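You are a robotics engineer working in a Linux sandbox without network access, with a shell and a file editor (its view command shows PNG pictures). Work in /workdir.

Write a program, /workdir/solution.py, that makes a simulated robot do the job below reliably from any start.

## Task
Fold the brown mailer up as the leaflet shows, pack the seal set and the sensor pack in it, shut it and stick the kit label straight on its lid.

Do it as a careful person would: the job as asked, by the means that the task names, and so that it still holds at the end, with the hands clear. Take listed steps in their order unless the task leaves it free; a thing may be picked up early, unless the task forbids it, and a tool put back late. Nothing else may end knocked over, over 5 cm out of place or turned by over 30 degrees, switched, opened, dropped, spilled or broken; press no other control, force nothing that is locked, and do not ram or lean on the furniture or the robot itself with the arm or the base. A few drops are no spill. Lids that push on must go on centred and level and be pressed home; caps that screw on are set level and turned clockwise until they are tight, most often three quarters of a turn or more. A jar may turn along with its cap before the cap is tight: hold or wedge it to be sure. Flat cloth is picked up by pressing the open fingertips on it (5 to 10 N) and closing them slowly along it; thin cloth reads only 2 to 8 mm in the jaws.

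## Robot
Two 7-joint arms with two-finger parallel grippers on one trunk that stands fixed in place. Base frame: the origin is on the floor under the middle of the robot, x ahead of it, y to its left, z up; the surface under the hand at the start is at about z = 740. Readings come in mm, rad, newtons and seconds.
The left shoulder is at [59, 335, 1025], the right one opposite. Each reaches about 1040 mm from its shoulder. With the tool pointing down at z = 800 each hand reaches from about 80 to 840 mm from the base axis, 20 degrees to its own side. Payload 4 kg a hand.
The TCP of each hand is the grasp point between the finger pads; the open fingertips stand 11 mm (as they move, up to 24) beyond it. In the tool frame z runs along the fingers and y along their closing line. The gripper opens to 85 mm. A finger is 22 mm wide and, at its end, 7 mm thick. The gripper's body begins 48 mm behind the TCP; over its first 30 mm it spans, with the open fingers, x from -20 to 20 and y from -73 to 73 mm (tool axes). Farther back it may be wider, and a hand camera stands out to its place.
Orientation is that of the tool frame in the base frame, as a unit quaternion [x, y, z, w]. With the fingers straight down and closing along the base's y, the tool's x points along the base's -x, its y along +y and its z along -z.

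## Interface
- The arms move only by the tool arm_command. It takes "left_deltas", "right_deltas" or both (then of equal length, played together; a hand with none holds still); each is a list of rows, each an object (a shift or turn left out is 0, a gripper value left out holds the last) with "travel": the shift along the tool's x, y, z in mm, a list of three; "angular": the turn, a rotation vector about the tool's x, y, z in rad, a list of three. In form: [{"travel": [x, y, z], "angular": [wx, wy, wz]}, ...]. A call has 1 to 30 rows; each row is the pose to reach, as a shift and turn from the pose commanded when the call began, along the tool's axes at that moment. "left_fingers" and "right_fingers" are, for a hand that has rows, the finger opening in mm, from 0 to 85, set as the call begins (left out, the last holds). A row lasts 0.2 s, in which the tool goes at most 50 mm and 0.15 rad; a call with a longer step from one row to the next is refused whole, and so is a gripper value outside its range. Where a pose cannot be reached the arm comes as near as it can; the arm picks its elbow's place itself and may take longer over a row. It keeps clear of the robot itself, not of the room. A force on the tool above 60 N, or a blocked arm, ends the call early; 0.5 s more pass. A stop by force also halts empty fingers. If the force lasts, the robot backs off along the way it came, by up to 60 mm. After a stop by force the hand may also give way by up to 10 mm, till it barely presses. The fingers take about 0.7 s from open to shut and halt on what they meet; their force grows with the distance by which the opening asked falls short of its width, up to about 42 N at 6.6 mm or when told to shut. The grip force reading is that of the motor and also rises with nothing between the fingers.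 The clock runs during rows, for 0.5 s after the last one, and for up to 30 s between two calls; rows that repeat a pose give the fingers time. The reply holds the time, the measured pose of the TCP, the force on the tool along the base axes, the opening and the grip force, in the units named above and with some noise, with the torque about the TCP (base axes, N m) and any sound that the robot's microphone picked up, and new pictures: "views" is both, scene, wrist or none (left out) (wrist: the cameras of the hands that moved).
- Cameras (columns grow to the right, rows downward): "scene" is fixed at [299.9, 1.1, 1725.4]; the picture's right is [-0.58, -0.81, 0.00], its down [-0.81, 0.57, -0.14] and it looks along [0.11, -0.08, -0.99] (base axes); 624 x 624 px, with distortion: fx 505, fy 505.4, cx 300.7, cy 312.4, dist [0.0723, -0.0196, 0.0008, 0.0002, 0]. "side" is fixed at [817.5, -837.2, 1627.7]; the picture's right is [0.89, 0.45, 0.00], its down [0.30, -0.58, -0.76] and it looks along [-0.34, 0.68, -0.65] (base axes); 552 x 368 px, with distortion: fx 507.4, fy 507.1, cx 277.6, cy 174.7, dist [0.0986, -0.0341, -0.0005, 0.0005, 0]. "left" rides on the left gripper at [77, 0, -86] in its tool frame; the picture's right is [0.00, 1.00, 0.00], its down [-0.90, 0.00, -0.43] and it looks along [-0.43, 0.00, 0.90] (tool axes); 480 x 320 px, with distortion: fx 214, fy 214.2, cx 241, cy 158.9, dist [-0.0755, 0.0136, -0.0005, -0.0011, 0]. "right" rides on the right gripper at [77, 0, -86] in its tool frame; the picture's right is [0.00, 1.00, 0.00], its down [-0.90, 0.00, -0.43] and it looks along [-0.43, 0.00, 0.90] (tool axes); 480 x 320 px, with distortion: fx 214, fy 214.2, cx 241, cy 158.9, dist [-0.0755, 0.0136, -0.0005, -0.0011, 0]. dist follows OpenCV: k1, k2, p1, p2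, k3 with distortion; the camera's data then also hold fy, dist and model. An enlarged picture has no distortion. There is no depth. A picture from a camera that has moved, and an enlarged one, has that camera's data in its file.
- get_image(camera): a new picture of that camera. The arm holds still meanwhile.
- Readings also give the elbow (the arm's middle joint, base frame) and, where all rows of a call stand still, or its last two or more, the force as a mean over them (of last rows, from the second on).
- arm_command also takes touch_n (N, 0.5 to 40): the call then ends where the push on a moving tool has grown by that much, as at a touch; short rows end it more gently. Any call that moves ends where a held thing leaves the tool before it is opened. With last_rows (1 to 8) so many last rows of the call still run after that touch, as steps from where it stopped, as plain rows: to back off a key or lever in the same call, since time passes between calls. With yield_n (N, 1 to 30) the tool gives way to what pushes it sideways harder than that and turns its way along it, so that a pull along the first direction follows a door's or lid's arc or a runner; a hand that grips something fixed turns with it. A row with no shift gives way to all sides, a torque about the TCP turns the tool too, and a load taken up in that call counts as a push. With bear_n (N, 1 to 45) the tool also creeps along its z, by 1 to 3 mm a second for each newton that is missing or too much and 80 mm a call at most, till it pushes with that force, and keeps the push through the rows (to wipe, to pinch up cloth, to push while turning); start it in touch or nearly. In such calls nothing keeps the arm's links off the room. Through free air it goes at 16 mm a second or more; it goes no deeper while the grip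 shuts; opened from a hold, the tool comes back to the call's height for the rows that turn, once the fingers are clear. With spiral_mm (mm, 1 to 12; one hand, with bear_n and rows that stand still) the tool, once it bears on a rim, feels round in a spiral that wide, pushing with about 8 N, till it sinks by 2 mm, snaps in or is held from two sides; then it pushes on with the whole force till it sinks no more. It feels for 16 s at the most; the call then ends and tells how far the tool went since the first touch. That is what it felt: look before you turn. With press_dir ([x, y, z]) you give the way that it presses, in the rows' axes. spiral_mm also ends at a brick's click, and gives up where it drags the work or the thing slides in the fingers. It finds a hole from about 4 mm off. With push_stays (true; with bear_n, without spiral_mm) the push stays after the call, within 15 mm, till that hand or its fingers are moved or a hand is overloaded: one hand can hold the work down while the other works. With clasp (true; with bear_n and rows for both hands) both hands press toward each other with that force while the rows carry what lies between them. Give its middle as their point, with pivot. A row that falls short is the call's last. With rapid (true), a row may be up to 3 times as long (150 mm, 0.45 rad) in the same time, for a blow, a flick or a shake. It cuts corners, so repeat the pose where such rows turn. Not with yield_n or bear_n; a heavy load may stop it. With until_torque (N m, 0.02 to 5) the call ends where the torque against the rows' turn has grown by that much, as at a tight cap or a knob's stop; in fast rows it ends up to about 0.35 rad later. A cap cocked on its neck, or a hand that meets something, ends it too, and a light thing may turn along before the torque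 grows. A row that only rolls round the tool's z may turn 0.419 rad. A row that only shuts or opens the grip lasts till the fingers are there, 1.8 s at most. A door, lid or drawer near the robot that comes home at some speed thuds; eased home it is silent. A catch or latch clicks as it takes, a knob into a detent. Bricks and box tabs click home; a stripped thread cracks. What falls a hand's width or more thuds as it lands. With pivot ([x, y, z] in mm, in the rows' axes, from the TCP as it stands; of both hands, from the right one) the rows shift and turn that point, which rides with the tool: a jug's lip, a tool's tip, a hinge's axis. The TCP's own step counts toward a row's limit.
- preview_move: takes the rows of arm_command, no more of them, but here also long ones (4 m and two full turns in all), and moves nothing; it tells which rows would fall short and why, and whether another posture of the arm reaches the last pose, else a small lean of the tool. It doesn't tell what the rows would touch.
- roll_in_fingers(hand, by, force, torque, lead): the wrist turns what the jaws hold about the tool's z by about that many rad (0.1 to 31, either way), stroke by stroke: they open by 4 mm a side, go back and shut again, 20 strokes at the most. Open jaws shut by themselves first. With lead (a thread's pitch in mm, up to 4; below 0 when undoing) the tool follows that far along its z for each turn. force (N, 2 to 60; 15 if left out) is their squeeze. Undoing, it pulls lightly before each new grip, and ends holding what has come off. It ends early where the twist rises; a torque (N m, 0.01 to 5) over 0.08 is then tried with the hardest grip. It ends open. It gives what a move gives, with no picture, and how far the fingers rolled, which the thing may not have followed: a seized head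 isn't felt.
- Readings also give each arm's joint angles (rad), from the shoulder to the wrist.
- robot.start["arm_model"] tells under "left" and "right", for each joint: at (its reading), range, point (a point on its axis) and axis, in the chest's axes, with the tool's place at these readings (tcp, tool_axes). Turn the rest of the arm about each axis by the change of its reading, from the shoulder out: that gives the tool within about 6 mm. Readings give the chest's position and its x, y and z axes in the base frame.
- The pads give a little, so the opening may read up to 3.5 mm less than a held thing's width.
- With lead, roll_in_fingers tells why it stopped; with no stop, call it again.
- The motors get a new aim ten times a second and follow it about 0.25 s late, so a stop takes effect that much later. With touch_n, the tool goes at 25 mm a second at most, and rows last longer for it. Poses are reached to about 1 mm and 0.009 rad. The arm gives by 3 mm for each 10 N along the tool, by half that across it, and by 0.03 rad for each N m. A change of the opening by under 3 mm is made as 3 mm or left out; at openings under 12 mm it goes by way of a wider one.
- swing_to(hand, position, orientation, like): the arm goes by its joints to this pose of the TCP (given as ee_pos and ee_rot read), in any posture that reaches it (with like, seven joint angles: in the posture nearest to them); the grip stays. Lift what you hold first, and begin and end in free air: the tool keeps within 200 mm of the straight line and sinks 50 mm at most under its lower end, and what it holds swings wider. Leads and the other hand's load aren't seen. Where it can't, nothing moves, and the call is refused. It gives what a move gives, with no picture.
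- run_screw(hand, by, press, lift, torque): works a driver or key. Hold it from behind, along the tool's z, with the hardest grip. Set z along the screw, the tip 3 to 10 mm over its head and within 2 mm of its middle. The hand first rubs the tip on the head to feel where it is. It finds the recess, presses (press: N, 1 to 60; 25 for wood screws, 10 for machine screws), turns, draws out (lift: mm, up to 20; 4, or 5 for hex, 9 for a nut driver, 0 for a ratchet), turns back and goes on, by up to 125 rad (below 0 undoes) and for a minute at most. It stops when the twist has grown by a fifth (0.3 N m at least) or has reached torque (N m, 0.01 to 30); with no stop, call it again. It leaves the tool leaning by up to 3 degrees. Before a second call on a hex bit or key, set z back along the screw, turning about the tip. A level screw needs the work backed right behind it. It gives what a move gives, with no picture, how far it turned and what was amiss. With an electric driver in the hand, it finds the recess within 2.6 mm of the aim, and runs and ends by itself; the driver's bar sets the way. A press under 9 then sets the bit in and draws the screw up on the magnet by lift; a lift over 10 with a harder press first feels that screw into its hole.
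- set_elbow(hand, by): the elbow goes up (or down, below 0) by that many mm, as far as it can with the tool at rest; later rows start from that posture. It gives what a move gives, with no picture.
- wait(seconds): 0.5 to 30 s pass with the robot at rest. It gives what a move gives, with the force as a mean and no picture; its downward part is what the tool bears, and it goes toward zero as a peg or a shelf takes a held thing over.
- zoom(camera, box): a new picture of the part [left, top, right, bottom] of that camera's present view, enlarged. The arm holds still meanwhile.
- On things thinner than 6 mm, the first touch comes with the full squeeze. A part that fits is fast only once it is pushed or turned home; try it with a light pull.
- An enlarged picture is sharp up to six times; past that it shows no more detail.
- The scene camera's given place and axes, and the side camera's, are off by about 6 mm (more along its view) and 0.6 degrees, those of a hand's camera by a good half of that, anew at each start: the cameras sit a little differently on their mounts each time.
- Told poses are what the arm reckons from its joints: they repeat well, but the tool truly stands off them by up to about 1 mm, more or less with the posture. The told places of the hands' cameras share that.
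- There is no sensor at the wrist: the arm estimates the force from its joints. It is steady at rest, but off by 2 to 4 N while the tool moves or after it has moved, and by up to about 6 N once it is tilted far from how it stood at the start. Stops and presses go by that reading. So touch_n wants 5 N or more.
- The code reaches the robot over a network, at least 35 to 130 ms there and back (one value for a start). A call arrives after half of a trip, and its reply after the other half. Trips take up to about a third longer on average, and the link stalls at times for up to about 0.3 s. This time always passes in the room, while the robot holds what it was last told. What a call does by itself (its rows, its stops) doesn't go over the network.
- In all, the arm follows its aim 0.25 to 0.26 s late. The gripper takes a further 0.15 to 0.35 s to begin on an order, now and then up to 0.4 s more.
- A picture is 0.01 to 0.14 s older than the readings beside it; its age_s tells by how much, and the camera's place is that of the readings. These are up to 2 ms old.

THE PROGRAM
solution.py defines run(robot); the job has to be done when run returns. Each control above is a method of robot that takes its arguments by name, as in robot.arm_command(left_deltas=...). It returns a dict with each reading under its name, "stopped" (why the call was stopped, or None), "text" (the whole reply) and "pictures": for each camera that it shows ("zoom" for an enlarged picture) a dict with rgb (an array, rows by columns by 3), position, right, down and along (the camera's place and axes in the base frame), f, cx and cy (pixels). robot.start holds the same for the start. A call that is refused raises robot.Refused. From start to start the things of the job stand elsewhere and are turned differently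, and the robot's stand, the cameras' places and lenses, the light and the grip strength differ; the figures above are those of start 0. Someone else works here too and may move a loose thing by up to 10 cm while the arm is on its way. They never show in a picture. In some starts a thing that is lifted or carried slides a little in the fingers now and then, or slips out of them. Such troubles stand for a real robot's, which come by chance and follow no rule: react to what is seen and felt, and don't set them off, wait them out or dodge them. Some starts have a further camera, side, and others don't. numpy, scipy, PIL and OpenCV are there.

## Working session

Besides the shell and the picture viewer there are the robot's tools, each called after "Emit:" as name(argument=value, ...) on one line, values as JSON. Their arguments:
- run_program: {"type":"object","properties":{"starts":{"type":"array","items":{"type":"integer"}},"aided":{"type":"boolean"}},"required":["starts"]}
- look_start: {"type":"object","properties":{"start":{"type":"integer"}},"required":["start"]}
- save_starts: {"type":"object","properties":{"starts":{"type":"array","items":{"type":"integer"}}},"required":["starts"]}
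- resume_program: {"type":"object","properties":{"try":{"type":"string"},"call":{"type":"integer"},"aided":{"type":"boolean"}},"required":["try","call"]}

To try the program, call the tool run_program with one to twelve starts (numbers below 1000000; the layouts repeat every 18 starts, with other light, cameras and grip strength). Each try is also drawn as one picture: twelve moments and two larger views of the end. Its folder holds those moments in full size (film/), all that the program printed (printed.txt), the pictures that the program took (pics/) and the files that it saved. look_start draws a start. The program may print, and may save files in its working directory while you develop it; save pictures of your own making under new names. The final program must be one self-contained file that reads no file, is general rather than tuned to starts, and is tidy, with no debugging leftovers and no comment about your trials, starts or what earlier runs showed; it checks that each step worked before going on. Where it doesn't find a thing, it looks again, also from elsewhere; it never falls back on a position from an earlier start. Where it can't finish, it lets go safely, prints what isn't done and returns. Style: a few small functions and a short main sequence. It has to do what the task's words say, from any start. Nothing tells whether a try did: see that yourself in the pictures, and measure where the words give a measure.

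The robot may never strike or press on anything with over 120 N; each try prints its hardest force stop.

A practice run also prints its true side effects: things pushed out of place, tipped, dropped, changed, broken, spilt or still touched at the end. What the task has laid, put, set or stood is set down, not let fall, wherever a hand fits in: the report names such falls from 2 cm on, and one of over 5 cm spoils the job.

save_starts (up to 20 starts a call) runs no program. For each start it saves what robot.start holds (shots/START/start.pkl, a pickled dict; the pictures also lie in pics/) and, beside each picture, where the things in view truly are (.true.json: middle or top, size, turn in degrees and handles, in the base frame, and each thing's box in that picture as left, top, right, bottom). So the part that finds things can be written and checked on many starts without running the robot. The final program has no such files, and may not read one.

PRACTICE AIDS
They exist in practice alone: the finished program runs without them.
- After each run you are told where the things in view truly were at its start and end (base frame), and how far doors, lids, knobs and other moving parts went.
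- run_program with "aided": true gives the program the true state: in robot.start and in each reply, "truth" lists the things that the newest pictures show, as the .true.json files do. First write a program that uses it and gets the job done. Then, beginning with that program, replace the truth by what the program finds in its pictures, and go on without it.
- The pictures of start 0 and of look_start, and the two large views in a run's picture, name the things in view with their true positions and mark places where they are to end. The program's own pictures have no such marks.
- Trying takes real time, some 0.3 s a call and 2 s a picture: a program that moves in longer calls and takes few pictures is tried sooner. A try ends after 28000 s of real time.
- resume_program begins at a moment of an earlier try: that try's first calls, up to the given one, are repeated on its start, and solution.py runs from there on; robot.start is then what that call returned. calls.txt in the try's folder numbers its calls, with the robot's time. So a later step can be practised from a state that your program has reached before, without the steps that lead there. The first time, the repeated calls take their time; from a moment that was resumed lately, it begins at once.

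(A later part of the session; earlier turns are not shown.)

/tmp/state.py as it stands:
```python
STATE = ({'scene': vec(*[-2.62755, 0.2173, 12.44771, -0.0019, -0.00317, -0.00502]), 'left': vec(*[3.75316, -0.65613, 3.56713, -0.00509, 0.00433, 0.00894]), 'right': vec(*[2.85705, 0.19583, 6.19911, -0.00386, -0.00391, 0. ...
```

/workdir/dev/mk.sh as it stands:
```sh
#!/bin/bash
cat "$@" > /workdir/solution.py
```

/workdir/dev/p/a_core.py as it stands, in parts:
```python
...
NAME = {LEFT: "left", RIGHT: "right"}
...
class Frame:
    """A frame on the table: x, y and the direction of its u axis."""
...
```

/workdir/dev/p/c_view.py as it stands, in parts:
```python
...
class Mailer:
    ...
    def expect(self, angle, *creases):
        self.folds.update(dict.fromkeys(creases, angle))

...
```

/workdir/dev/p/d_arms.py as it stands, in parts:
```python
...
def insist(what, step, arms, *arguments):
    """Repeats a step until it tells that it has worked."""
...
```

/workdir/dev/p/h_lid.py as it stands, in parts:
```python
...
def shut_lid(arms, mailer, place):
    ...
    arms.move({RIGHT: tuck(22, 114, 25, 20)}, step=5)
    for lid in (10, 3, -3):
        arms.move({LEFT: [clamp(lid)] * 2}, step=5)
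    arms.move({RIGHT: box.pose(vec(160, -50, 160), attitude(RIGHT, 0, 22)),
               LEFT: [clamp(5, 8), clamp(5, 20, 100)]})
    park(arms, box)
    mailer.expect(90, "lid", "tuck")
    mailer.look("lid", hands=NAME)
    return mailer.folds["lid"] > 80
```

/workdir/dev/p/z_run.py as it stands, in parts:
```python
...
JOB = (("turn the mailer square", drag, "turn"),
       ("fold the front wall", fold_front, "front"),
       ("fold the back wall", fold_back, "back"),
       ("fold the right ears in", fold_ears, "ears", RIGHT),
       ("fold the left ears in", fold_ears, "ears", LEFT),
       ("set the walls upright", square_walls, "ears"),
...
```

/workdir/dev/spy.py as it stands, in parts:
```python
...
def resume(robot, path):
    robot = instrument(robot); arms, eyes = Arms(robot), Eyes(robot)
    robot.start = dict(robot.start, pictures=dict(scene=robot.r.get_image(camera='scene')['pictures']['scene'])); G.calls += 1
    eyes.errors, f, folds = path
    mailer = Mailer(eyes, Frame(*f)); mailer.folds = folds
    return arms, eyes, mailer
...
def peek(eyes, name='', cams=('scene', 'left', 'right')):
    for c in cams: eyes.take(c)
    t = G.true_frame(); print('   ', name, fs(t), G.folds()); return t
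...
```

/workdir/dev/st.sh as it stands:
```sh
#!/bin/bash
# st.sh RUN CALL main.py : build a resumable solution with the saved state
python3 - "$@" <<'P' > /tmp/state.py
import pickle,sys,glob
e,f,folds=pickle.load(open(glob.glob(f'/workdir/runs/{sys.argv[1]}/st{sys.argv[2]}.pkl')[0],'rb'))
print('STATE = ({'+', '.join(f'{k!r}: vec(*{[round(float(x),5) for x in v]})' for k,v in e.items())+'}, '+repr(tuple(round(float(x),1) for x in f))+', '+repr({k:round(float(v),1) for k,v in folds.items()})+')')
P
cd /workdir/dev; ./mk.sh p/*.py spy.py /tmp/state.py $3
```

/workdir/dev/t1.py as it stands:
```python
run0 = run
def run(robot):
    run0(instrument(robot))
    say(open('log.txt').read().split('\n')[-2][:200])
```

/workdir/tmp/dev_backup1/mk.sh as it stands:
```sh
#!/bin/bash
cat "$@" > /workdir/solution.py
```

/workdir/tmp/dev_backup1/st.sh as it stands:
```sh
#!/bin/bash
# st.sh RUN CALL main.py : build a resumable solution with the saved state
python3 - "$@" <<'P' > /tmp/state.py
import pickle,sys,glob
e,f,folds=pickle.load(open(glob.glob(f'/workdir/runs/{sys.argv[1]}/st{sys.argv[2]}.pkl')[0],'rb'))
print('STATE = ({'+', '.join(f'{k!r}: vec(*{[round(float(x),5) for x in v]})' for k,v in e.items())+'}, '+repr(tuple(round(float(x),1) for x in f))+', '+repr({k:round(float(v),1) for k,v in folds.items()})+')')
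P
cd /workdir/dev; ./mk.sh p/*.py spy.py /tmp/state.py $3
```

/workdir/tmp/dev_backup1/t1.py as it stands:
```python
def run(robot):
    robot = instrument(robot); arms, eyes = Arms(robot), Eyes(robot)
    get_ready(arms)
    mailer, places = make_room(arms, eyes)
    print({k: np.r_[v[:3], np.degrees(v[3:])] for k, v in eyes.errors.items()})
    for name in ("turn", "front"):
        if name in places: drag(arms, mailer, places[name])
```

```bash
cd /workdir/dev; sed -i 's/return mailer.folds\["lid"\] > 80/return mailer.folds["lid"] > 86/' p/h_lid.py; cat > t2.py <<'E'
def run(robot):
    arms, eyes, mailer = resume(robot, STATE)
    mailer.expect(89, "front", "back", *[f'{s} {e} ear' for s in NAME.values() for e in ('front','back')])
    places = dict(box=Frame(455, 0), lid=Frame(435, 100), label=Frame(367, -289, -99))
    for what, step, place, *details in JOB[8:]:
        insist(what, step, arms, mailer, places[place], *details)
    peek(eyes)
E
./st.sh 076_start37 314 t2.py
```

```text
(no output)
```

Emit:
resume_program(try="076_start37", call=314, aided=true)

```text
start 37: the program ran to its end; ended at 924 s after 187 calls; force stops 0; side effects: none; picture: runs/077_start37/film.png
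truly, at the start (base frame, mm): brown mailer middle [347.0, 5.0, 741.0], turned -79.0 degrees; seal set middle [482.0, 299.0, 748.0], turned 54.0 degrees; brown mailer inside top [351.0, 5.0, 743.0], turned -79.0 degrees; sensor pack middle [406.0, 426.0, 748.0], turned 173.0 degrees; kit label middle [368.0, -288.0, 815.0], turned -98.0 degrees; brown mailer right back ear middle [444.0, -86.0, 741.0], turned to 0.0 degrees (shut 90.0, open 0.0); brown mailer right lid wing middle [521.0, -61.0, 741.0], turned to 0.0 degrees (shut 90.0, open 0.0); brown mailer back wall middle [426.0, 20.0, 741.0], turned to -0.0 degrees (shut 90.0, open 0.0); brown mailer right outer wall middle [369.0, -110.0, 741.0], turned to -0.0 degrees (shut 90.0, open 0.0); brown mailer lid middle [503.0, 34.0, 741.0], turned to -0.0 degrees (shut 90.0, open 0.0); brown mailer right wall top middle [375.0, -142.0, 741.0], turned to -0.0 degrees (shut 90.0, open 0.0); brown mailer right inner wall middle [381.0, -172.0, 741.0], turned to -0.0 degrees (shut 90.0, open 0.0); brown mailer tuck flap middle [576.0, 48.0, 741.0], turned to -0.0 degrees (shut 90.0, open 0.0); brown mailer right front ear middle [290.0, -116.0, 741.0], turned to -0.0 degrees (shut 90.0, open 0.0); brown mailer left back ear middle [404.0, 125.0, 741.0], turned to 0.0 degrees (shut 90.0, open 0.0); brown mailer left lid wing middle [485.0, 130.0, 741.0], turned to 0.0 degrees (shut 90.0, open 0.0)
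truly, at the end (base frame, mm): brown mailer middle [415.0, 91.0, 741.0], turned -87.0 degrees; seal set middle [417.0, 127.0, 751.0], turned 1.0 degrees; brown mailer inside top [419.0, 91.0, 743.0], turned -87.0 degrees; sensor pack middle [418.0, 58.0, 751.0], turned -176.0 degrees; kit label middle [414.0, 69.0, 798.0], turned -89.0 degrees; label dispenser middle [452.0, -301.0, 797.0], turned -98.0 degrees; brown mailer left wall top middle [411.0, 176.0, 799.0], turned to 81.6 degrees (shut 90.0, open 0.0); brown mailer right wall top middle [420.0, 6.0, 799.0], turned to 79.9 degrees (shut 90.0, open 0.0); brown mailer left outer wall middle [411.0, 179.0, 770.0], turned to 89.6 degrees (shut 90.0, open 0.0); brown mailer right outer wall middle [420.0, 2.0, 770.0], turned to 89.6 degrees (shut 90.0, open 0.0); brown mailer left inner wall middle [411.0, 172.0, 772.0], turned to 97.6 degrees (shut 90.0, open 0.0); brown mailer right inner wall middle [420.0, 9.0, 772.0], turned to 99.3 degrees (shut 90.0, open 0.0); brown mailer left front ear middle [382.0, 174.0, 769.0], turned to 89.4 degrees (shut 90.0, open 0.0); brown mailer left back ear middle [439.0, 177.0, 768.0], turned to 89.5 degrees (shut 90.0, open 0.0); brown mailer right front ear middle [390.0, 4.0, 769.0], turned to 89.4 degrees (shut 90.0, open 0.0); brown mailer right back ear middle [448.0, 7.0, 768.0], turned to 89.5 degrees (shut 90.0, open 0.0)
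truly, parts that move: brown mailer right back ear turns from 90 (shut) to 0 (open) degrees: 0 at the start, -49.1 to 170.3 on the way, 89.5 at the end; brown mailer right lid wing turns from 90 (shut) to 0 (open) degrees: 0 at the start, 0 to 172 on the way, 102.9 at the end; brown mailer back wall turns from 90 (shut) to 0 (open) degrees: -0 at the start, -1.3 to 156.6 on the way, 91.2 at the end; brown mailer right outer wall turns from 90 (shut) to 0 (open) degrees: -0 at the start, -1.3 to 90.5 on the way, 89.6 at the end; brown mailer lid turns from 90 (shut) to 0 (open) degrees: -0 at the start, -7.1 to 91.5 on the way, 91.5 at the end; brown mailer right wall top turns from 90 (shut) to 0 (open) degrees: -0 at the start, -1.5 to 83 on the way, 79.9 at the end; brown mailer right inner wall turns from 90 (shut) to 0 (open) degrees: -0 at the start, -0 to 134 on the way, 99.3 at the end; brown mailer tuck flap turns from 90 (shut) to 0 (open) degrees: -0 at the start, -0 to 116 on the way, 88 at the end
```

View /workdir/runs/077_start37/film.png

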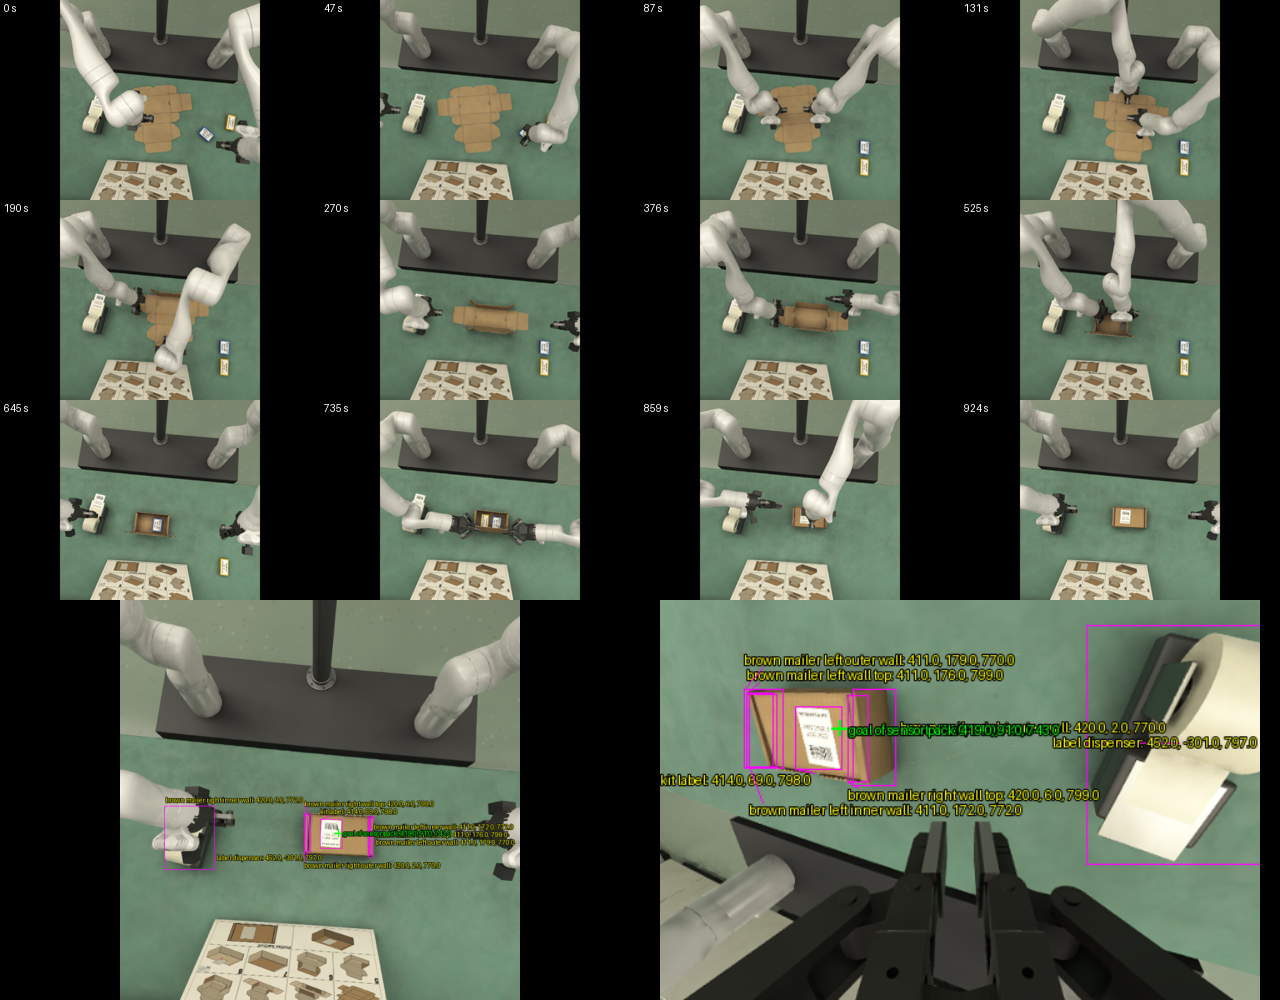

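```bash
cd /workdir; cat runs/077_start37/log.txt | cut -c1-200
```

```text
   RETRY #41 pack the sensor pack
 #71 t705 grip_lid:1102 (457,1,-90) err[ 0.1 -0.5 -0.1] lid~-2 | B=89 lfe=89 lbe=89 lO=90 lT=82 lI=98
 #95 t763 fold_lid:1131 (424,92,-88) err[ 0.2 -0.4 -0.3] tuck~53 | tuck=55 rfe=89 rbe=90 lO=90 lT=82 rO=90 rT=80 rI=99 lW=104 rW=103
 #117 t801 shut_lid:1162 (414,91,-87) err[-0.  -0.9  0. ] lid~90 | rfe=89 lbe=90 rbe=90 lO=90 lT=82 lI=98 rO=90 rT=80 rI=99 rW=103
 #125 see_on_lid:1200 kit  None err
 #127 see_label:1172 kit  (367,-289,-99) err[-0.6 -0.9 -0.7]
 #141 see_on_lid:1200 kit  (418,74,-87) err[-0.2 -0.1  1.1]
 #144 see_on_lid:1200 kit  (415,72,-90) err[-0.1 -0.4 -0.1]
 #147 see_on_lid:1200 kit  (416,71,-88) err[ 0.4 -0.2  1.4]
 #150 see_on_lid:1200 kit  (415,72,-90) err[ 0.  -0.2  0.3]
 #153 see_on_lid:1200 kit  (416,71,-87) err[-0.1  0.1  1.7]
 #168 see_on_lid:1200 kit  (414,68,-89) err[ 0.2 -0.5  0.2]
 #184 see_on_lid:1200 kit  (414,68,-89) err[ 0.5 -0.7  0.3]
     (415,91,-87) lfe=89 rfe=89 lbe=90 rbe=90 lO=90 lT=82 lI=98 rO=90 rT=80 rI=99
```

```bash
cd /workdir; sed -n '15,32p' runs/077_start37/joints.txt | cut -c1-130; grep -c "RETRY.*pack the" runs/07[2-6]*/log.txt | grep -v ':0'
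```

```text
28 relax:509 l [456. 269. 962.] -0.32 0.34 -0.26 1.82 -0.30 1.04 0.22 F[ 0. -0. -0.] w58 g0 | r [ 457. -267.  962.] -0.32 0.35 -0.
32 look_around:587 l [ 493.  329. 1043.] -0.20 0.08 -0.21 1.85 0.03 0.86 -0.02 F[ 1. -1.  0.] w58 g0 | r [ 457. -267.  962.] -0.32
35 close_in:671 l [628. 395. 839.] -0.26 0.63 -0.15 1.89 0.06 0.14 0.11 F[-0.  0. -1.] w66 g0 | r [ 457. -267.  962.] -0.32 0.35 -
37 pick:688 l [628. 398. 792.] -0.26 0.73 -0.13 1.92 0.06 0.02 0.11 F[ 0. -0. -1.] w66 g0 | r [ 457. -267.  962.] -0.32 0.35 -0.27
38 pick:689 l [628. 398. 769.] -0.25 0.78 -0.12 1.92 0.07 -0.04 0.12 F[-0.  1. -0.] w66 g0 | r [ 457. -267.  962.] -0.32 0.35 -0.2
39 pick:690 l [628. 398. 769.] -0.25 0.78 -0.12 1.92 0.07 -0.03 0.12 F[-0.  1. -0.] w35 g0 | r [ 457. -267.  962.] -0.32 0.35 -0.2
40 pick:692 l [628. 398. 769.] -0.25 0.78 -0.12 1.92 0.07 -0.03 0.12 F[-0.  1. -0.] w66 g0 | r [ 457. -267.  962.] -0.32 0.35 -0.2
41 pick:693 l [628. 398. 910.] -0.29 0.50 -0.19 1.82 0.04 0.35 0.12 F[ 0. -1. -2.] w66 g0 | r [ 457. -267.  962.] -0.32 0.35 -0.27
45 look_around:587 l [ 492.  329. 1042.] -0.19 0.08 -0.20 1.85 0.02 0.86 -0.02 F[ 0. -0. -0.] w66 g0 | r [ 457. -267.  962.] -0.32
48 close_in:671 l [698. 414. 840.] -0.27 0.74 -0.16 1.63 0.09 0.29 0.09 F[ 0.  0. -2.] w66 g0 | r [ 457. -267.  962.] -0.32 0.35 -
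50 pick:688 l [699. 416. 792.] -0.26 0.83 -0.14 1.66 0.10 0.18 0.10 F[ 0. -0. -1.] w66 g0 | r [ 457. -267.  962.] -0.32 0.35 -0.27
51 pick:689 l [700. 416. 768.] -0.26 0.87 -0.13 1.66 0.10 0.14 0.10 F[-0. -0. -2.] w66 g0 | r [ 457. -267.  962.] -0.32 0.35 -0.27
52 pick:690 l [700. 416. 768.] -0.26 0.87 -0.13 1.66 0.10 0.14 0.10 F[ 0. -0. -2.] w40 g11 | r [ 457. -267.  962.] -0.32 0.35 -0.2
53 pack_in:1035 l [472. 206. 805.] 0.65 0.56 0.28 2.36 -0.28 -0.21 -0.15 F[ 0. -1. -2.] w40 g11 | r [ 457. -267.  962.] -0.32 0.35
56 pack_in:1038 l [442.  -9. 829.] 0.98 0.57 0.20 2.16 -0.59 -0.13 -0.29 F[-0. -2. -3.] w40 g11 | r [ 457. -267.  962.] -0.32 0.35
57 pack_in:1039 l [450. -24. 776.] 0.90 0.72 0.07 2.12 -0.55 -0.27 -0.35 F[-0. -1. -3.] w40 g11 | r [ 457. -267.  962.] -0.32 0.35
58 pack_in:1040 l [450. -24. 776.] 0.91 0.72 0.08 2.12 -0.56 -0.27 -0.35 F[-1. -1. -2.] w47 g0 | r [ 457. -267.  962.] -0.32 0.35 
59 pack_in:1042 l [424.   0. 863.] 1.14 0.47 0.38 2.20 -0.65 -0.03 -0.26 F[ 0. -1. -1.] w47 g0 | r [ 457. -267.  962.] -0.32 0.35 
runs/072_start21/log.txt:1
runs/072_start27/log.txt:1
runs/072_start28/log.txt:1
runs/076_start37/log.txt:1
```

```bash
cd /workdir/dev; ./mk.sh p/*.py spy.py t1.py
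```

```text
(no output)
```

Emit:
run_program(starts=[100,101,102,103,104,105])

```text
start 100: the program ran to its end; ended at 854 s after 470 calls; force stops 0; side effects: none; picture: runs/078_start100/film.png
truly, at the start (base frame, mm): brown mailer middle [414.0, -71.0, 741.0], turned -108.0 degrees; seal set middle [517.0, 258.0, 748.0], turned -35.0 degrees; brown mailer inside top [418.0, -72.0, 743.0], turned -108.0 degrees; sensor pack middle [589.0, 106.0, 748.0], turned -73.0 degrees; kit label middle [459.0, -290.0, 815.0], turned -112.0 degrees; label dispenser middle [538.0, -322.0, 797.0], turned -112.0 degrees; brown mailer right lid wing middle [534.0, -214.0, 741.0], turned to 0.0 degrees (shut 90.0, open 0.0); brown mailer right back ear middle [455.0, -197.0, 741.0], turned to 0.0 degrees (shut 90.0, open 0.0); brown mailer lid middle [565.0, -121.0, 741.0], turned to -0.0 degrees (shut 90.0, open 0.0); brown mailer back wall middle [490.0, -96.0, 741.0], turned to -0.0 degrees (shut 90.0, open 0.0); brown mailer right outer wall middle [377.0, -182.0, 741.0], turned to -0.0 degrees (shut 90.0, open 0.0); brown mailer left inner wall middle [471.0, 100.0, 741.0], turned to -0.0 degrees (shut 90.0, open 0.0); brown mailer right wall top middle [367.0, -212.0, 741.0], turned to -0.0 degrees (shut 90.0, open 0.0); brown mailer right inner wall middle [358.0, -241.0, 741.0], turned to -0.0 degrees (shut 90.0, open 0.0); brown mailer left wall top middle [461.0, 70.0, 741.0], turned to -0.0 degrees (shut 90.0, open 0.0); brown mailer tuck flap middle [636.0, -144.0, 741.0], turned to -0.0 degrees (shut 90.0, open 0.0)
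truly, at the end (base frame, mm): brown mailer middle [417.0, 91.0, 741.0], turned -88.0 degrees; seal set middle [421.0, 127.0, 751.0], turned -2.0 degrees; brown mailer inside top [421.0, 91.0, 743.0], turned -88.0 degrees; sensor pack middle [420.0, 57.0, 751.0], turned -178.0 degrees; kit label middle [418.0, 69.0, 798.0], turned -88.0 degrees; brown mailer left wall top middle [414.0, 176.0, 799.0], turned to 77.7 degrees (shut 90.0, open 0.0); brown mailer right wall top middle [419.0, 5.0, 799.0], turned to 77.1 degrees (shut 90.0, open 0.0); label dispenser middle [538.0, -322.0, 797.0], turned -112.0 degrees; brown mailer left outer wall middle [414.0, 179.0, 770.0], turned to 89.6 degrees (shut 90.0, open 0.0); brown mailer right outer wall middle [419.0, 2.0, 770.0], turned to 89.7 degrees (shut 90.0, open 0.0); brown mailer left inner wall middle [414.0, 172.0, 772.0], turned to 101.4 degrees (shut 90.0, open 0.0); brown mailer right inner wall middle [419.0, 9.0, 772.0], turned to 102.0 degrees (shut 90.0, open 0.0); brown mailer left front ear middle [385.0, 175.0, 769.0], turned to 89.5 degrees (shut 90.0, open 0.0); brown mailer left back ear middle [443.0, 176.0, 768.0], turned to 89.5 degrees (shut 90.0, open 0.0); brown mailer right front ear middle [389.0, 5.0, 769.0], turned to 89.5 degrees (shut 90.0, open 0.0); brown mailer right back ear middle [447.0, 6.0, 768.0], turned to 89.5 degrees (shut 90.0, open 0.0)
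truly, parts that move: brown mailer right lid wing turns from 90 (shut) to 0 (open) degrees: 0 at the start, 0 to 172 on the way, 102.8 at the end; brown mailer right back ear turns from 90 (shut) to 0 (open) degrees: 0 at the start, -45.9 to 172 on the way, 89.5 at the end; brown mailer lid turns from 90 (shut) to 0 (open) degrees: -0 at the start, -6.1 to 91.5 on the way, 91.5 at the end; brown mailer back wall turns from 90 (shut) to 0 (open) degrees: -0 at the start, -1.4 to 156.1 on the way, 91.1 at the end; brown mailer right outer wall turns from 90 (shut) to 0 (open) degrees: -0 at the start, -1.3 to 90.5 on the way, 89.7 at the end; brown mailer left inner wall turns from 90 (shut) to 0 (open) degrees: -0 at the start, -0 to 136.8 on the way, 101.4 at the end; brown mailer right wall top turns from 90 (shut) to 0 (open) degrees: -0 at the start, -2.4 to 80.8 on the way, 77.1 at the end; brown mailer right inner wall turns from 90 (shut) to 0 (open) degrees: -0 at the start, -0 to 129.7 on the way, 102 at the end
 #470 see_on_lid:1200 kit  (417,68,-88) err

start 101: the program ran to its end; ended at 867 s after 456 calls; force stops 0; side effects: none; picture: runs/078_start101/film.png
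truly, at the start (base frame, mm): brown mailer middle [386.0, 19.0, 741.0], turned -60.0 degrees; seal set middle [483.0, 280.0, 748.0], turned -77.0 degrees; brown mailer inside top [390.0, 21.0, 743.0], turned -60.0 degrees; sensor pack middle [389.0, 262.0, 748.0], turned -52.0 degrees; kit label middle [615.0, -271.0, 815.0], turned -104.0 degrees; brown mailer left lid wing middle [474.0, 184.0, 741.0], turned to 0.0 degrees (shut 90.0, open 0.0); brown mailer right inner wall middle [477.0, -136.0, 741.0], turned to -0.0 degrees (shut 90.0, open 0.0); brown mailer right wall top middle [462.0, -109.0, 741.0], turned to -0.0 degrees (shut 90.0, open 0.0); brown mailer tuck flap middle [588.0, 137.0, 741.0], turned to -0.0 degrees (shut 90.0, open 0.0); brown mailer right outer wall middle [446.0, -82.0, 741.0], turned to -0.0 degrees (shut 90.0, open 0.0); brown mailer left back ear middle [400.0, 152.0, 741.0], turned to 0.0 degrees (shut 90.0, open 0.0); brown mailer lid middle [523.0, 99.0, 741.0], turned to -0.0 degrees (shut 90.0, open 0.0); label dispenser middle [697.0, -291.0, 797.0], turned -104.0 degrees; brown mailer right front ear middle [373.0, -113.0, 741.0], turned to -0.0 degrees (shut 90.0, open 0.0); brown mailer right back ear middle [508.0, -34.0, 741.0], turned to 0.0 degrees (shut 90.0, open 0.0); brown mailer back wall middle [456.0, 60.0, 741.0], turned to -0.0 degrees (shut 90.0, open 0.0)
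truly, at the end (base frame, mm): brown mailer middle [420.0, 92.0, 741.0], turned -87.0 degrees; seal set middle [425.0, 130.0, 751.0], turned 178.0 degrees; brown mailer inside top [424.0, 92.0, 743.0], turned -87.0 degrees; sensor pack middle [425.0, 61.0, 751.0], turned 2.0 degrees; kit label middle [421.0, 70.0, 798.0], turned -87.0 degrees; brown mailer right wall top middle [425.0, 7.0, 799.0], turned to 83.1 degrees (shut 90.0, open 0.0); brown mailer left wall top middle [416.0, 177.0, 799.0], turned to 81.5 degrees (shut 90.0, open 0.0); brown mailer right outer wall middle [425.0, 3.0, 770.0], turned to 89.5 degrees (shut 90.0, open 0.0); brown mailer left outer wall middle [415.0, 180.0, 770.0], turned to 89.6 degrees (shut 90.0, open 0.0); brown mailer right inner wall middle [425.0, 10.0, 772.0], turned to 96.1 degrees (shut 90.0, open 0.0); brown mailer left inner wall middle [416.0, 173.0, 772.0], turned to 97.7 degrees (shut 90.0, open 0.0); brown mailer right front ear middle [395.0, 5.0, 769.0], turned to 89.4 degrees (shut 90.0, open 0.0); brown mailer left back ear middle [444.0, 178.0, 768.0], turned to 89.5 degrees (shut 90.0, open 0.0); brown mailer right back ear middle [453.0, 8.0, 768.0], turned to 89.5 degrees (shut 90.0, open 0.0); brown mailer left front ear middle [386.0, 175.0, 769.0], turned to 89.4 degrees (shut 90.0, open 0.0); brown mailer left lid wing middle [417.0, 165.0, 776.0], turned to 101.2 degrees (shut 90.0, open 0.0)
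truly, parts that move: brown mailer left lid wing turns from 90 (shut) to 0 (open) degrees: 0 at the start, 0 to 172 on the way, 101.2 at the end; brown mailer right inner wall turns from 90 (shut) to 0 (open) degrees: -0 at the start, -0 to 132 on the way, 96.1 at the end; brown mailer right wall top turns from 90 (shut) to 0 (open) degrees: -0 at the start, -2.4 to 85.6 on the way, 83.1 at the end; brown mailer tuck flap turns from 90 (shut) to 0 (open) degrees: -0 at the start, -0 to 116 on the way, 88 at the end; brown mailer right outer wall turns from 90 (shut) to 0 (open) degrees: -0 at the start, -1.2 to 90.5 on the way, 89.5 at the end; brown mailer left back ear turns from 90 (shut) to 0 (open) degrees: 0 at the start, -47.8 to 170.3 on the way, 89.5 at the end; brown mailer lid turns from 90 (shut) to 0 (open) degrees: -0 at the start, -6.6 to 91.5 on the way, 91.5 at the end; brown mailer right front ear turns from 90 (shut) to 0 (open) degrees: -0 at the start, -71 to 167.3 on the way, 89.4 at the end
 #456 see_on_lid:1200 kit  (422,70,-87) err

start 102: the program ran to its end; ended at 864 s after 456 calls; force stops 0; side effects: none; picture: runs/078_start102/film.png
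truly, at the start (base frame, mm): brown mailer middle [366.0, -30.0, 741.0], turned -100.0 degrees; seal set middle [544.0, 318.0, 748.0], turned 38.0 degrees; brown mailer inside top [370.0, -30.0, 743.0], turned -100.0 degrees; sensor pack middle [576.0, 161.0, 748.0], turned 102.0 degrees; kit label middle [505.0, -324.0, 815.0], turned -120.0 degrees; brown mailer right lid wing middle [506.0, -153.0, 741.0], turned to 0.0 degrees (shut 90.0, open 0.0); brown mailer right back ear middle [425.0, -149.0, 741.0], turned to 0.0 degrees (shut 90.0, open 0.0); brown mailer lid middle [522.0, -57.0, 741.0], turned to -0.0 degrees (shut 90.0, open 0.0); brown mailer tuck flap middle [596.0, -69.0, 741.0], turned to -0.0 degrees (shut 90.0, open 0.0); brown mailer back wall middle [445.0, -43.0, 741.0], turned to -0.0 degrees (shut 90.0, open 0.0); label dispenser middle [579.0, -366.0, 797.0], turned -120.0 degrees; brown mailer right outer wall middle [346.0, -145.0, 741.0], turned to -0.0 degrees (shut 90.0, open 0.0); brown mailer right wall top middle [341.0, -176.0, 741.0], turned to -0.0 degrees (shut 90.0, open 0.0); brown mailer right inner wall middle [335.0, -207.0, 741.0], turned to -0.0 degrees (shut 90.0, open 0.0); brown mailer left inner wall middle [397.0, 148.0, 741.0], turned to -0.0 degrees (shut 90.0, open 0.0); brown mailer left wall top middle [391.0, 117.0, 741.0], turned to -0.0 degrees (shut 90.0, open 0.0)
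truly, at the end (base frame, mm): brown mailer middle [422.0, 94.0, 741.0], turned -85.0 degrees; seal set middle [423.0, 128.0, 751.0], turned 2.0 degrees; brown mailer inside top [426.0, 94.0, 743.0], turned -85.0 degrees; sensor pack middle [425.0, 58.0, 751.0], turned 5.0 degrees; kit label middle [425.0, 73.0, 798.0], turned -84.0 degrees; brown mailer left wall top middle [415.0, 179.0, 799.0], turned to 89.9 degrees (shut 90.0, open 0.0); brown mailer right wall top middle [428.0, 9.0, 799.0], turned to 77.1 degrees (shut 90.0, open 0.0); brown mailer left outer wall middle [414.0, 182.0, 770.0], turned to 89.5 degrees (shut 90.0, open 0.0); brown mailer right outer wall middle [429.0, 6.0, 770.0], turned to 89.7 degrees (shut 90.0, open 0.0); brown mailer left inner wall middle [415.0, 175.0, 771.0], turned to 89.4 degrees (shut 90.0, open 0.0); brown mailer left front ear middle [385.0, 176.0, 769.0], turned to 89.4 degrees (shut 90.0, open 0.0); brown mailer left back ear middle [443.0, 181.0, 768.0], turned to 89.4 degrees (shut 90.0, open 0.0); brown mailer right inner wall middle [428.0, 13.0, 772.0], turned to 102.0 degrees (shut 90.0, open 0.0); brown mailer right front ear middle [399.0, 7.0, 769.0], turned to 89.5 degrees (shut 90.0, open 0.0); brown mailer left lid wing middle [417.0, 166.0, 776.0], turned to 103.1 degrees (shut 90.0, open 0.0); brown mailer right back ear middle [457.0, 11.0, 768.0], turned to 89.5 degrees (shut 90.0, open 0.0)
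truly, parts that move: brown mailer right lid wing turns from 90 (shut) to 0 (open) degrees: 0 at the start, 0 to 172 on the way, 102.9 at the end; brown mailer right back ear turns from 90 (shut) to 0 (open) degrees: 0 at the start, -46.9 to 172 on the way, 89.5 at the end; brown mailer lid turns from 90 (shut) to 0 (open) degrees: -0 at the start, -6.3 to 91.5 on the way, 91.5 at the end; brown mailer tuck flap turns from 90 (shut) to 0 (open) degrees: -0 at the start, -0 to 116 on the way, 88 at the end; brown mailer back wall turns from 90 (shut) to 0 (open) degrees: -0 at the start, -1.3 to 156.2 on the way, 91.1 at the end; brown mailer right outer wall turns from 90 (shut) to 0 (open) degrees: -0 at the start, -1.2 to 90.5 on the way, 89.7 at the end; brown mailer right wall top turns from 90 (shut) to 0 (open) degrees: -0 at the start, -0.9 to 80.2 on the way, 77.1 at the end; brown mailer right inner wall turns from 90 (shut) to 0 (open) degrees: -0 at the start, -0 to 134.2 on the way, 102 at the end
 #456 see_on_lid:1200 kit  (424,70,-84) err

start 103: the program ran to its end; ended at 832 s after 466 calls; force stops 0; side effects: none; picture: runs/078_start103/film.png
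truly, at the start (base frame, mm): brown mailer middle [456.0, 98.0, 741.0], turned -106.0 degrees; seal set middle [349.0, 331.0, 748.0], turned -130.0 degrees; brown mailer inside top [460.0, 96.0, 743.0], turned -106.0 degrees; sensor pack middle [536.0, 360.0, 748.0], turned 51.0 degrees; kit label middle [416.0, -305.0, 815.0], turned -76.0 degrees; brown mailer right wall top middle [416.0, -46.0, 741.0], turned to -0.0 degrees (shut 90.0, open 0.0); brown mailer right outer wall middle [424.0, -15.0, 741.0], turned to -0.0 degrees (shut 90.0, open 0.0); brown mailer right back ear middle [502.0, -27.0, 741.0], turned to 0.0 degrees (shut 90.0, open 0.0); brown mailer right inner wall middle [407.0, -76.0, 741.0], turned to -0.0 degrees (shut 90.0, open 0.0); brown mailer right front ear middle [351.0, 16.0, 741.0], turned to -0.0 degrees (shut 90.0, open 0.0); brown mailer right lid wing middle [582.0, -40.0, 741.0], turned to 0.0 degrees (shut 90.0, open 0.0); brown mailer back wall middle [533.0, 76.0, 741.0], turned to -0.0 degrees (shut 90.0, open 0.0); brown mailer lid middle [609.0, 54.0, 741.0], turned to -0.0 degrees (shut 90.0, open 0.0); brown mailer front wall middle [379.0, 119.0, 741.0], turned to 0.0 degrees (shut 90.0, open 0.0); label dispenser middle [499.0, -284.0, 797.0], turned -76.0 degrees; brown mailer left inner wall middle [505.0, 271.0, 741.0], turned to -0.0 degrees (shut 90.0, open 0.0)
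truly, at the end (base frame, mm): brown mailer middle [413.0, 90.0, 741.0], turned -89.0 degrees; seal set middle [417.0, 125.0, 751.0], turned 179.0 degrees; brown mailer inside top [417.0, 90.0, 743.0], turned -89.0 degrees; sensor pack middle [415.0, 56.0, 751.0], turned 2.0 degrees; kit label middle [413.0, 68.0, 798.0], turned -89.0 degrees; label dispenser middle [499.0, -284.0, 797.0], turned -76.0 degrees; brown mailer left wall top middle [412.0, 175.0, 799.0], turned to 86.2 degrees (shut 90.0, open 0.0); brown mailer right wall top middle [415.0, 5.0, 799.0], turned to 80.6 degrees (shut 90.0, open 0.0); brown mailer left outer wall middle [412.0, 178.0, 770.0], turned to 89.5 degrees (shut 90.0, open 0.0); brown mailer right outer wall middle [415.0, 1.0, 770.0], turned to 89.6 degrees (shut 90.0, open 0.0); brown mailer right inner wall middle [414.0, 8.0, 772.0], turned to 98.6 degrees (shut 90.0, open 0.0); brown mailer left inner wall middle [412.0, 171.0, 771.0], turned to 93.1 degrees (shut 90.0, open 0.0); brown mailer left front ear middle [383.0, 175.0, 769.0], turned to 89.4 degrees (shut 90.0, open 0.0); brown mailer right front ear middle [385.0, 4.0, 769.0], turned to 89.4 degrees (shut 90.0, open 0.0); brown mailer left back ear middle [441.0, 175.0, 768.0], turned to 89.5 degrees (shut 90.0, open 0.0); brown mailer right back ear middle [443.0, 5.0, 768.0], turned to 89.5 degrees (shut 90.0, open 0.0)
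truly, parts that move: brown mailer right wall top turns from 90 (shut) to 0 (open) degrees: -0 at the start, -2.4 to 85.9 on the way, 80.6 at the end; brown mailer right outer wall turns from 90 (shut) to 0 (open) degrees: -0 at the start, -1.3 to 90.5 on the way, 89.6 at the end; brown mailer right back ear turns from 90 (shut) to 0 (open) degrees: 0 at the start, -39.3 to 168.7 on the way, 89.5 at the end; brown mailer right inner wall turns from 90 (shut) to 0 (open) degrees: -0 at the start, -0 to 131.7 on the way, 98.6 at the end; brown mailer right front ear turns from 90 (shut) to 0 (open) degrees: -0 at the start, -47.7 to 170.1 on the way, 89.4 at the end; brown mailer right lid wing turns from 90 (shut) to 0 (open) degrees: 0 at the start, 0 to 172 on the way, 102.8 at the end; brown mailer back wall turns from 90 (shut) to 0 (open) degrees: -0 at the start, -1.4 to 153.8 on the way, 91.1 at the end; brown mailer lid turns from 90 (shut) to 0 (open) degrees: -0 at the start, -2.9 to 91.5 on the way, 91.5 at the end
 #466 see_on_lid:1200 kit  (413,68,-89) err

start 104: the program ran to its end; ended at 819 s after 450 calls; force stops 0; side effects: none; picture: runs/078_start104/film.png
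truly, at the start (base frame, mm): brown mailer middle [376.0, 1.0, 741.0], turned -119.0 degrees; seal set middle [381.0, 303.0, 748.0], turned -138.0 degrees; brown mailer inside top [379.0, -1.0, 743.0], turned -119.0 degrees; sensor pack middle [609.0, 104.0, 748.0], turned -146.0 degrees; kit label middle [499.0, -378.0, 815.0], turned -72.0 degrees; label dispenser middle [580.0, -353.0, 797.0], turned -72.0 degrees; brown mailer right lid wing middle [468.0, -161.0, 741.0], turned to 0.0 degrees (shut 90.0, open 0.0); brown mailer left inner wall middle [463.0, 159.0, 741.0], turned to -0.0 degrees (shut 90.0, open 0.0); brown mailer left wall top middle [448.0, 131.0, 741.0], turned to -0.0 degrees (shut 90.0, open 0.0); brown mailer left front ear middle [359.0, 133.0, 741.0], turned to -0.0 degrees (shut 90.0, open 0.0); brown mailer left outer wall middle [432.0, 104.0, 741.0], turned to -0.0 degrees (shut 90.0, open 0.0); brown mailer right back ear middle [393.0, -131.0, 741.0], turned to 0.0 degrees (shut 90.0, open 0.0); brown mailer tuck flap middle [580.0, -111.0, 741.0], turned to -0.0 degrees (shut 90.0, open 0.0); brown mailer lid middle [515.0, -75.0, 741.0], turned to -0.0 degrees (shut 90.0, open 0.0); brown mailer left back ear middle [497.0, 57.0, 741.0], turned to 0.0 degrees (shut 90.0, open 0.0); brown mailer right inner wall middle [289.0, -156.0, 741.0], turned to -0.0 degrees (shut 90.0, open 0.0)
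truly, at the end (base frame, mm): brown mailer middle [416.0, 91.0, 741.0], turned -88.0 degrees; seal set middle [414.0, 126.0, 751.0], turned 180.0 degrees; brown mailer inside top [420.0, 91.0, 743.0], turned -88.0 degrees; sensor pack middle [417.0, 58.0, 751.0], turned -178.0 degrees; kit label middle [421.0, 72.0, 798.0], turned -87.0 degrees; brown mailer left wall top middle [413.0, 176.0, 799.0], turned to 83.7 degrees (shut 90.0, open 0.0); brown mailer right wall top middle [419.0, 6.0, 798.0], turned to 91.6 degrees (shut 90.0, open 0.0); brown mailer left outer wall middle [413.0, 180.0, 770.0], turned to 89.5 degrees (shut 90.0, open 0.0); brown mailer right outer wall middle [419.0, 3.0, 770.0], turned to 89.5 degrees (shut 90.0, open 0.0); brown mailer left inner wall middle [413.0, 172.0, 772.0], turned to 95.5 degrees (shut 90.0, open 0.0); brown mailer left front ear middle [384.0, 175.0, 769.0], turned to 89.4 degrees (shut 90.0, open 0.0); brown mailer right inner wall middle [419.0, 10.0, 771.0], turned to 87.6 degrees (shut 90.0, open 0.0); brown mailer right front ear middle [390.0, 5.0, 769.0], turned to 89.4 degrees (shut 90.0, open 0.0); brown mailer left back ear middle [442.0, 177.0, 768.0], turned to 89.5 degrees (shut 90.0, open 0.0); brown mailer right back ear middle [448.0, 7.0, 768.0], turned to 89.4 degrees (shut 90.0, open 0.0); brown mailer left lid wing middle [415.0, 163.0, 776.0], turned to 103.1 degrees (shut 90.0, open 0.0)
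truly, parts that move: brown mailer right lid wing turns from 90 (shut) to 0 (open) degrees: 0 at the start, 0 to 172 on the way, 102.8 at the end; brown mailer left inner wall turns from 90 (shut) to 0 (open) degrees: -0 at the start, -0 to 140.2 on the way, 95.5 at the end; brown mailer left wall top turns from 90 (shut) to 0 (open) degrees: -0 at the start, -1.5 to 86 on the way, 83.7 at the end; brown mailer left front ear turns from 90 (shut) to 0 (open) degrees: -0 at the start, -49.5 to 170.7 on the way, 89.4 at the end; brown mailer left outer wall turns from 90 (shut) to 0 (open) degrees: -0 at the start, -3.6 to 90.6 on the way, 89.5 at the end; brown mailer right back ear turns from 90 (shut) to 0 (open) degrees: 0 at the start, -40.7 to 167.1 on the way, 89.4 at the end; brown mailer tuck flap turns from 90 (shut) to 0 (open) degrees: -0 at the start, -0 to 116 on the way, 88 at the end; brown mailer lid turns from 90 (shut) to 0 (open) degrees: -0 at the start, -2.8 to 91.5 on the way, 91.5 at the end
 #450 see_on_lid:1200 kit  (421,70,-87) err

start 105: the program ran to its end; ended at 827 s after 460 calls; force stops 0; side effects: none; picture: runs/078_start105/film.png
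truly, at the start (base frame, mm): brown mailer middle [472.0, -23.0, 741.0], turned -107.0 degrees; seal set middle [433.0, 320.0, 748.0], turned -65.0 degrees; brown mailer inside top [476.0, -24.0, 743.0], turned -107.0 degrees; sensor pack middle [667.0, 178.0, 748.0], turned 58.0 degrees; kit label middle [580.0, -322.0, 815.0], turned -102.0 degrees; brown mailer right back ear middle [517.0, -148.0, 741.0], turned to 0.0 degrees (shut 90.0, open 0.0); brown mailer right lid wing middle [597.0, -161.0, 741.0], turned to 0.0 degrees (shut 90.0, open 0.0); brown mailer right outer wall middle [439.0, -135.0, 741.0], turned to -0.0 degrees (shut 90.0, open 0.0); brown mailer right wall top middle [430.0, -165.0, 741.0], turned to -0.0 degrees (shut 90.0, open 0.0); brown mailer back wall middle [549.0, -45.0, 741.0], turned to -0.0 degrees (shut 90.0, open 0.0); brown mailer right inner wall middle [421.0, -195.0, 741.0], turned to -0.0 degrees (shut 90.0, open 0.0); brown mailer lid middle [624.0, -68.0, 741.0], turned to -0.0 degrees (shut 90.0, open 0.0); brown mailer right front ear middle [367.0, -103.0, 741.0], turned to -0.0 degrees (shut 90.0, open 0.0); brown mailer tuck flap middle [696.0, -89.0, 741.0], turned to -0.0 degrees (shut 90.0, open 0.0); brown mailer left inner wall middle [524.0, 150.0, 741.0], turned to -0.0 degrees (shut 90.0, open 0.0); brown mailer front wall middle [396.0, 0.0, 741.0], turned to 0.0 degrees (shut 90.0, open 0.0)
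truly, at the end (base frame, mm): brown mailer middle [421.0, 92.0, 741.0], turned -87.0 degrees; seal set middle [426.0, 128.0, 751.0], turned -179.0 degrees; brown mailer inside top [425.0, 93.0, 743.0], turned -87.0 degrees; sensor pack middle [426.0, 59.0, 751.0], turned 4.0 degrees; kit label middle [424.0, 72.0, 798.0], turned -87.0 degrees; brown mailer left wall top middle [416.0, 177.0, 799.0], turned to 80.1 degrees (shut 90.0, open 0.0); brown mailer right wall top middle [426.0, 7.0, 799.0], turned to 76.3 degrees (shut 90.0, open 0.0); brown mailer left outer wall middle [416.0, 181.0, 770.0], turned to 89.6 degrees (shut 90.0, open 0.0); brown mailer right outer wall middle [426.0, 4.0, 770.0], turned to 89.7 degrees (shut 90.0, open 0.0); brown mailer left inner wall middle [416.0, 174.0, 772.0], turned to 99.1 degrees (shut 90.0, open 0.0); brown mailer right inner wall middle [426.0, 11.0, 772.0], turned to 102.8 degrees (shut 90.0, open 0.0); brown mailer left front ear middle [387.0, 175.0, 769.0], turned to 89.4 degrees (shut 90.0, open 0.0); brown mailer left back ear middle [444.0, 179.0, 768.0], turned to 89.5 degrees (shut 90.0, open 0.0); brown mailer right front ear middle [397.0, 6.0, 769.0], turned to 89.5 degrees (shut 90.0, open 0.0); brown mailer right back ear middle [455.0, 9.0, 768.0], turned to 89.5 degrees (shut 90.0, open 0.0); brown mailer left lid wing middle [418.0, 165.0, 776.0], turned to 103.1 degrees (shut 90.0, open 0.0)
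truly, parts that move: brown mailer right back ear turns from 90 (shut) to 0 (open) degrees: 0 at the start, -38.6 to 171 on the way, 89.5 at the end; brown mailer right lid wing turns from 90 (shut) to 0 (open) degrees: 0 at the start, 0 to 172 on the way, 102.7 at the end; brown mailer right outer wall turns from 90 (shut) to 0 (open) degrees: -0 at the start, -1.2 to 90.5 on the way, 89.7 at the end; brown mailer right wall top turns from 90 (shut) to 0 (open) degrees: -0 at the start, -2.4 to 81.2 on the way, 76.3 at the end; brown mailer back wall turns from 90 (shut) to 0 (open) degrees: -0 at the start, -1.3 to 153.6 on the way, 91.1 at the end; brown mailer right inner wall turns from 90 (shut) to 0 (open) degrees: -0 at the start, -0 to 131.2 on the way, 102.8 at the end; brown mailer lid turns from 90 (shut) to 0 (open) degrees: -0 at the start, -2.8 to 91.5 on the way, 91.5 at the end; brown mailer right front ear turns from 90 (shut) to 0 (open) degrees: -0 at the start, -63.2 to 166.3 on the way, 89.5 at the end
 #460 see_on_lid:1200 kit  (425,71,-87) err
```

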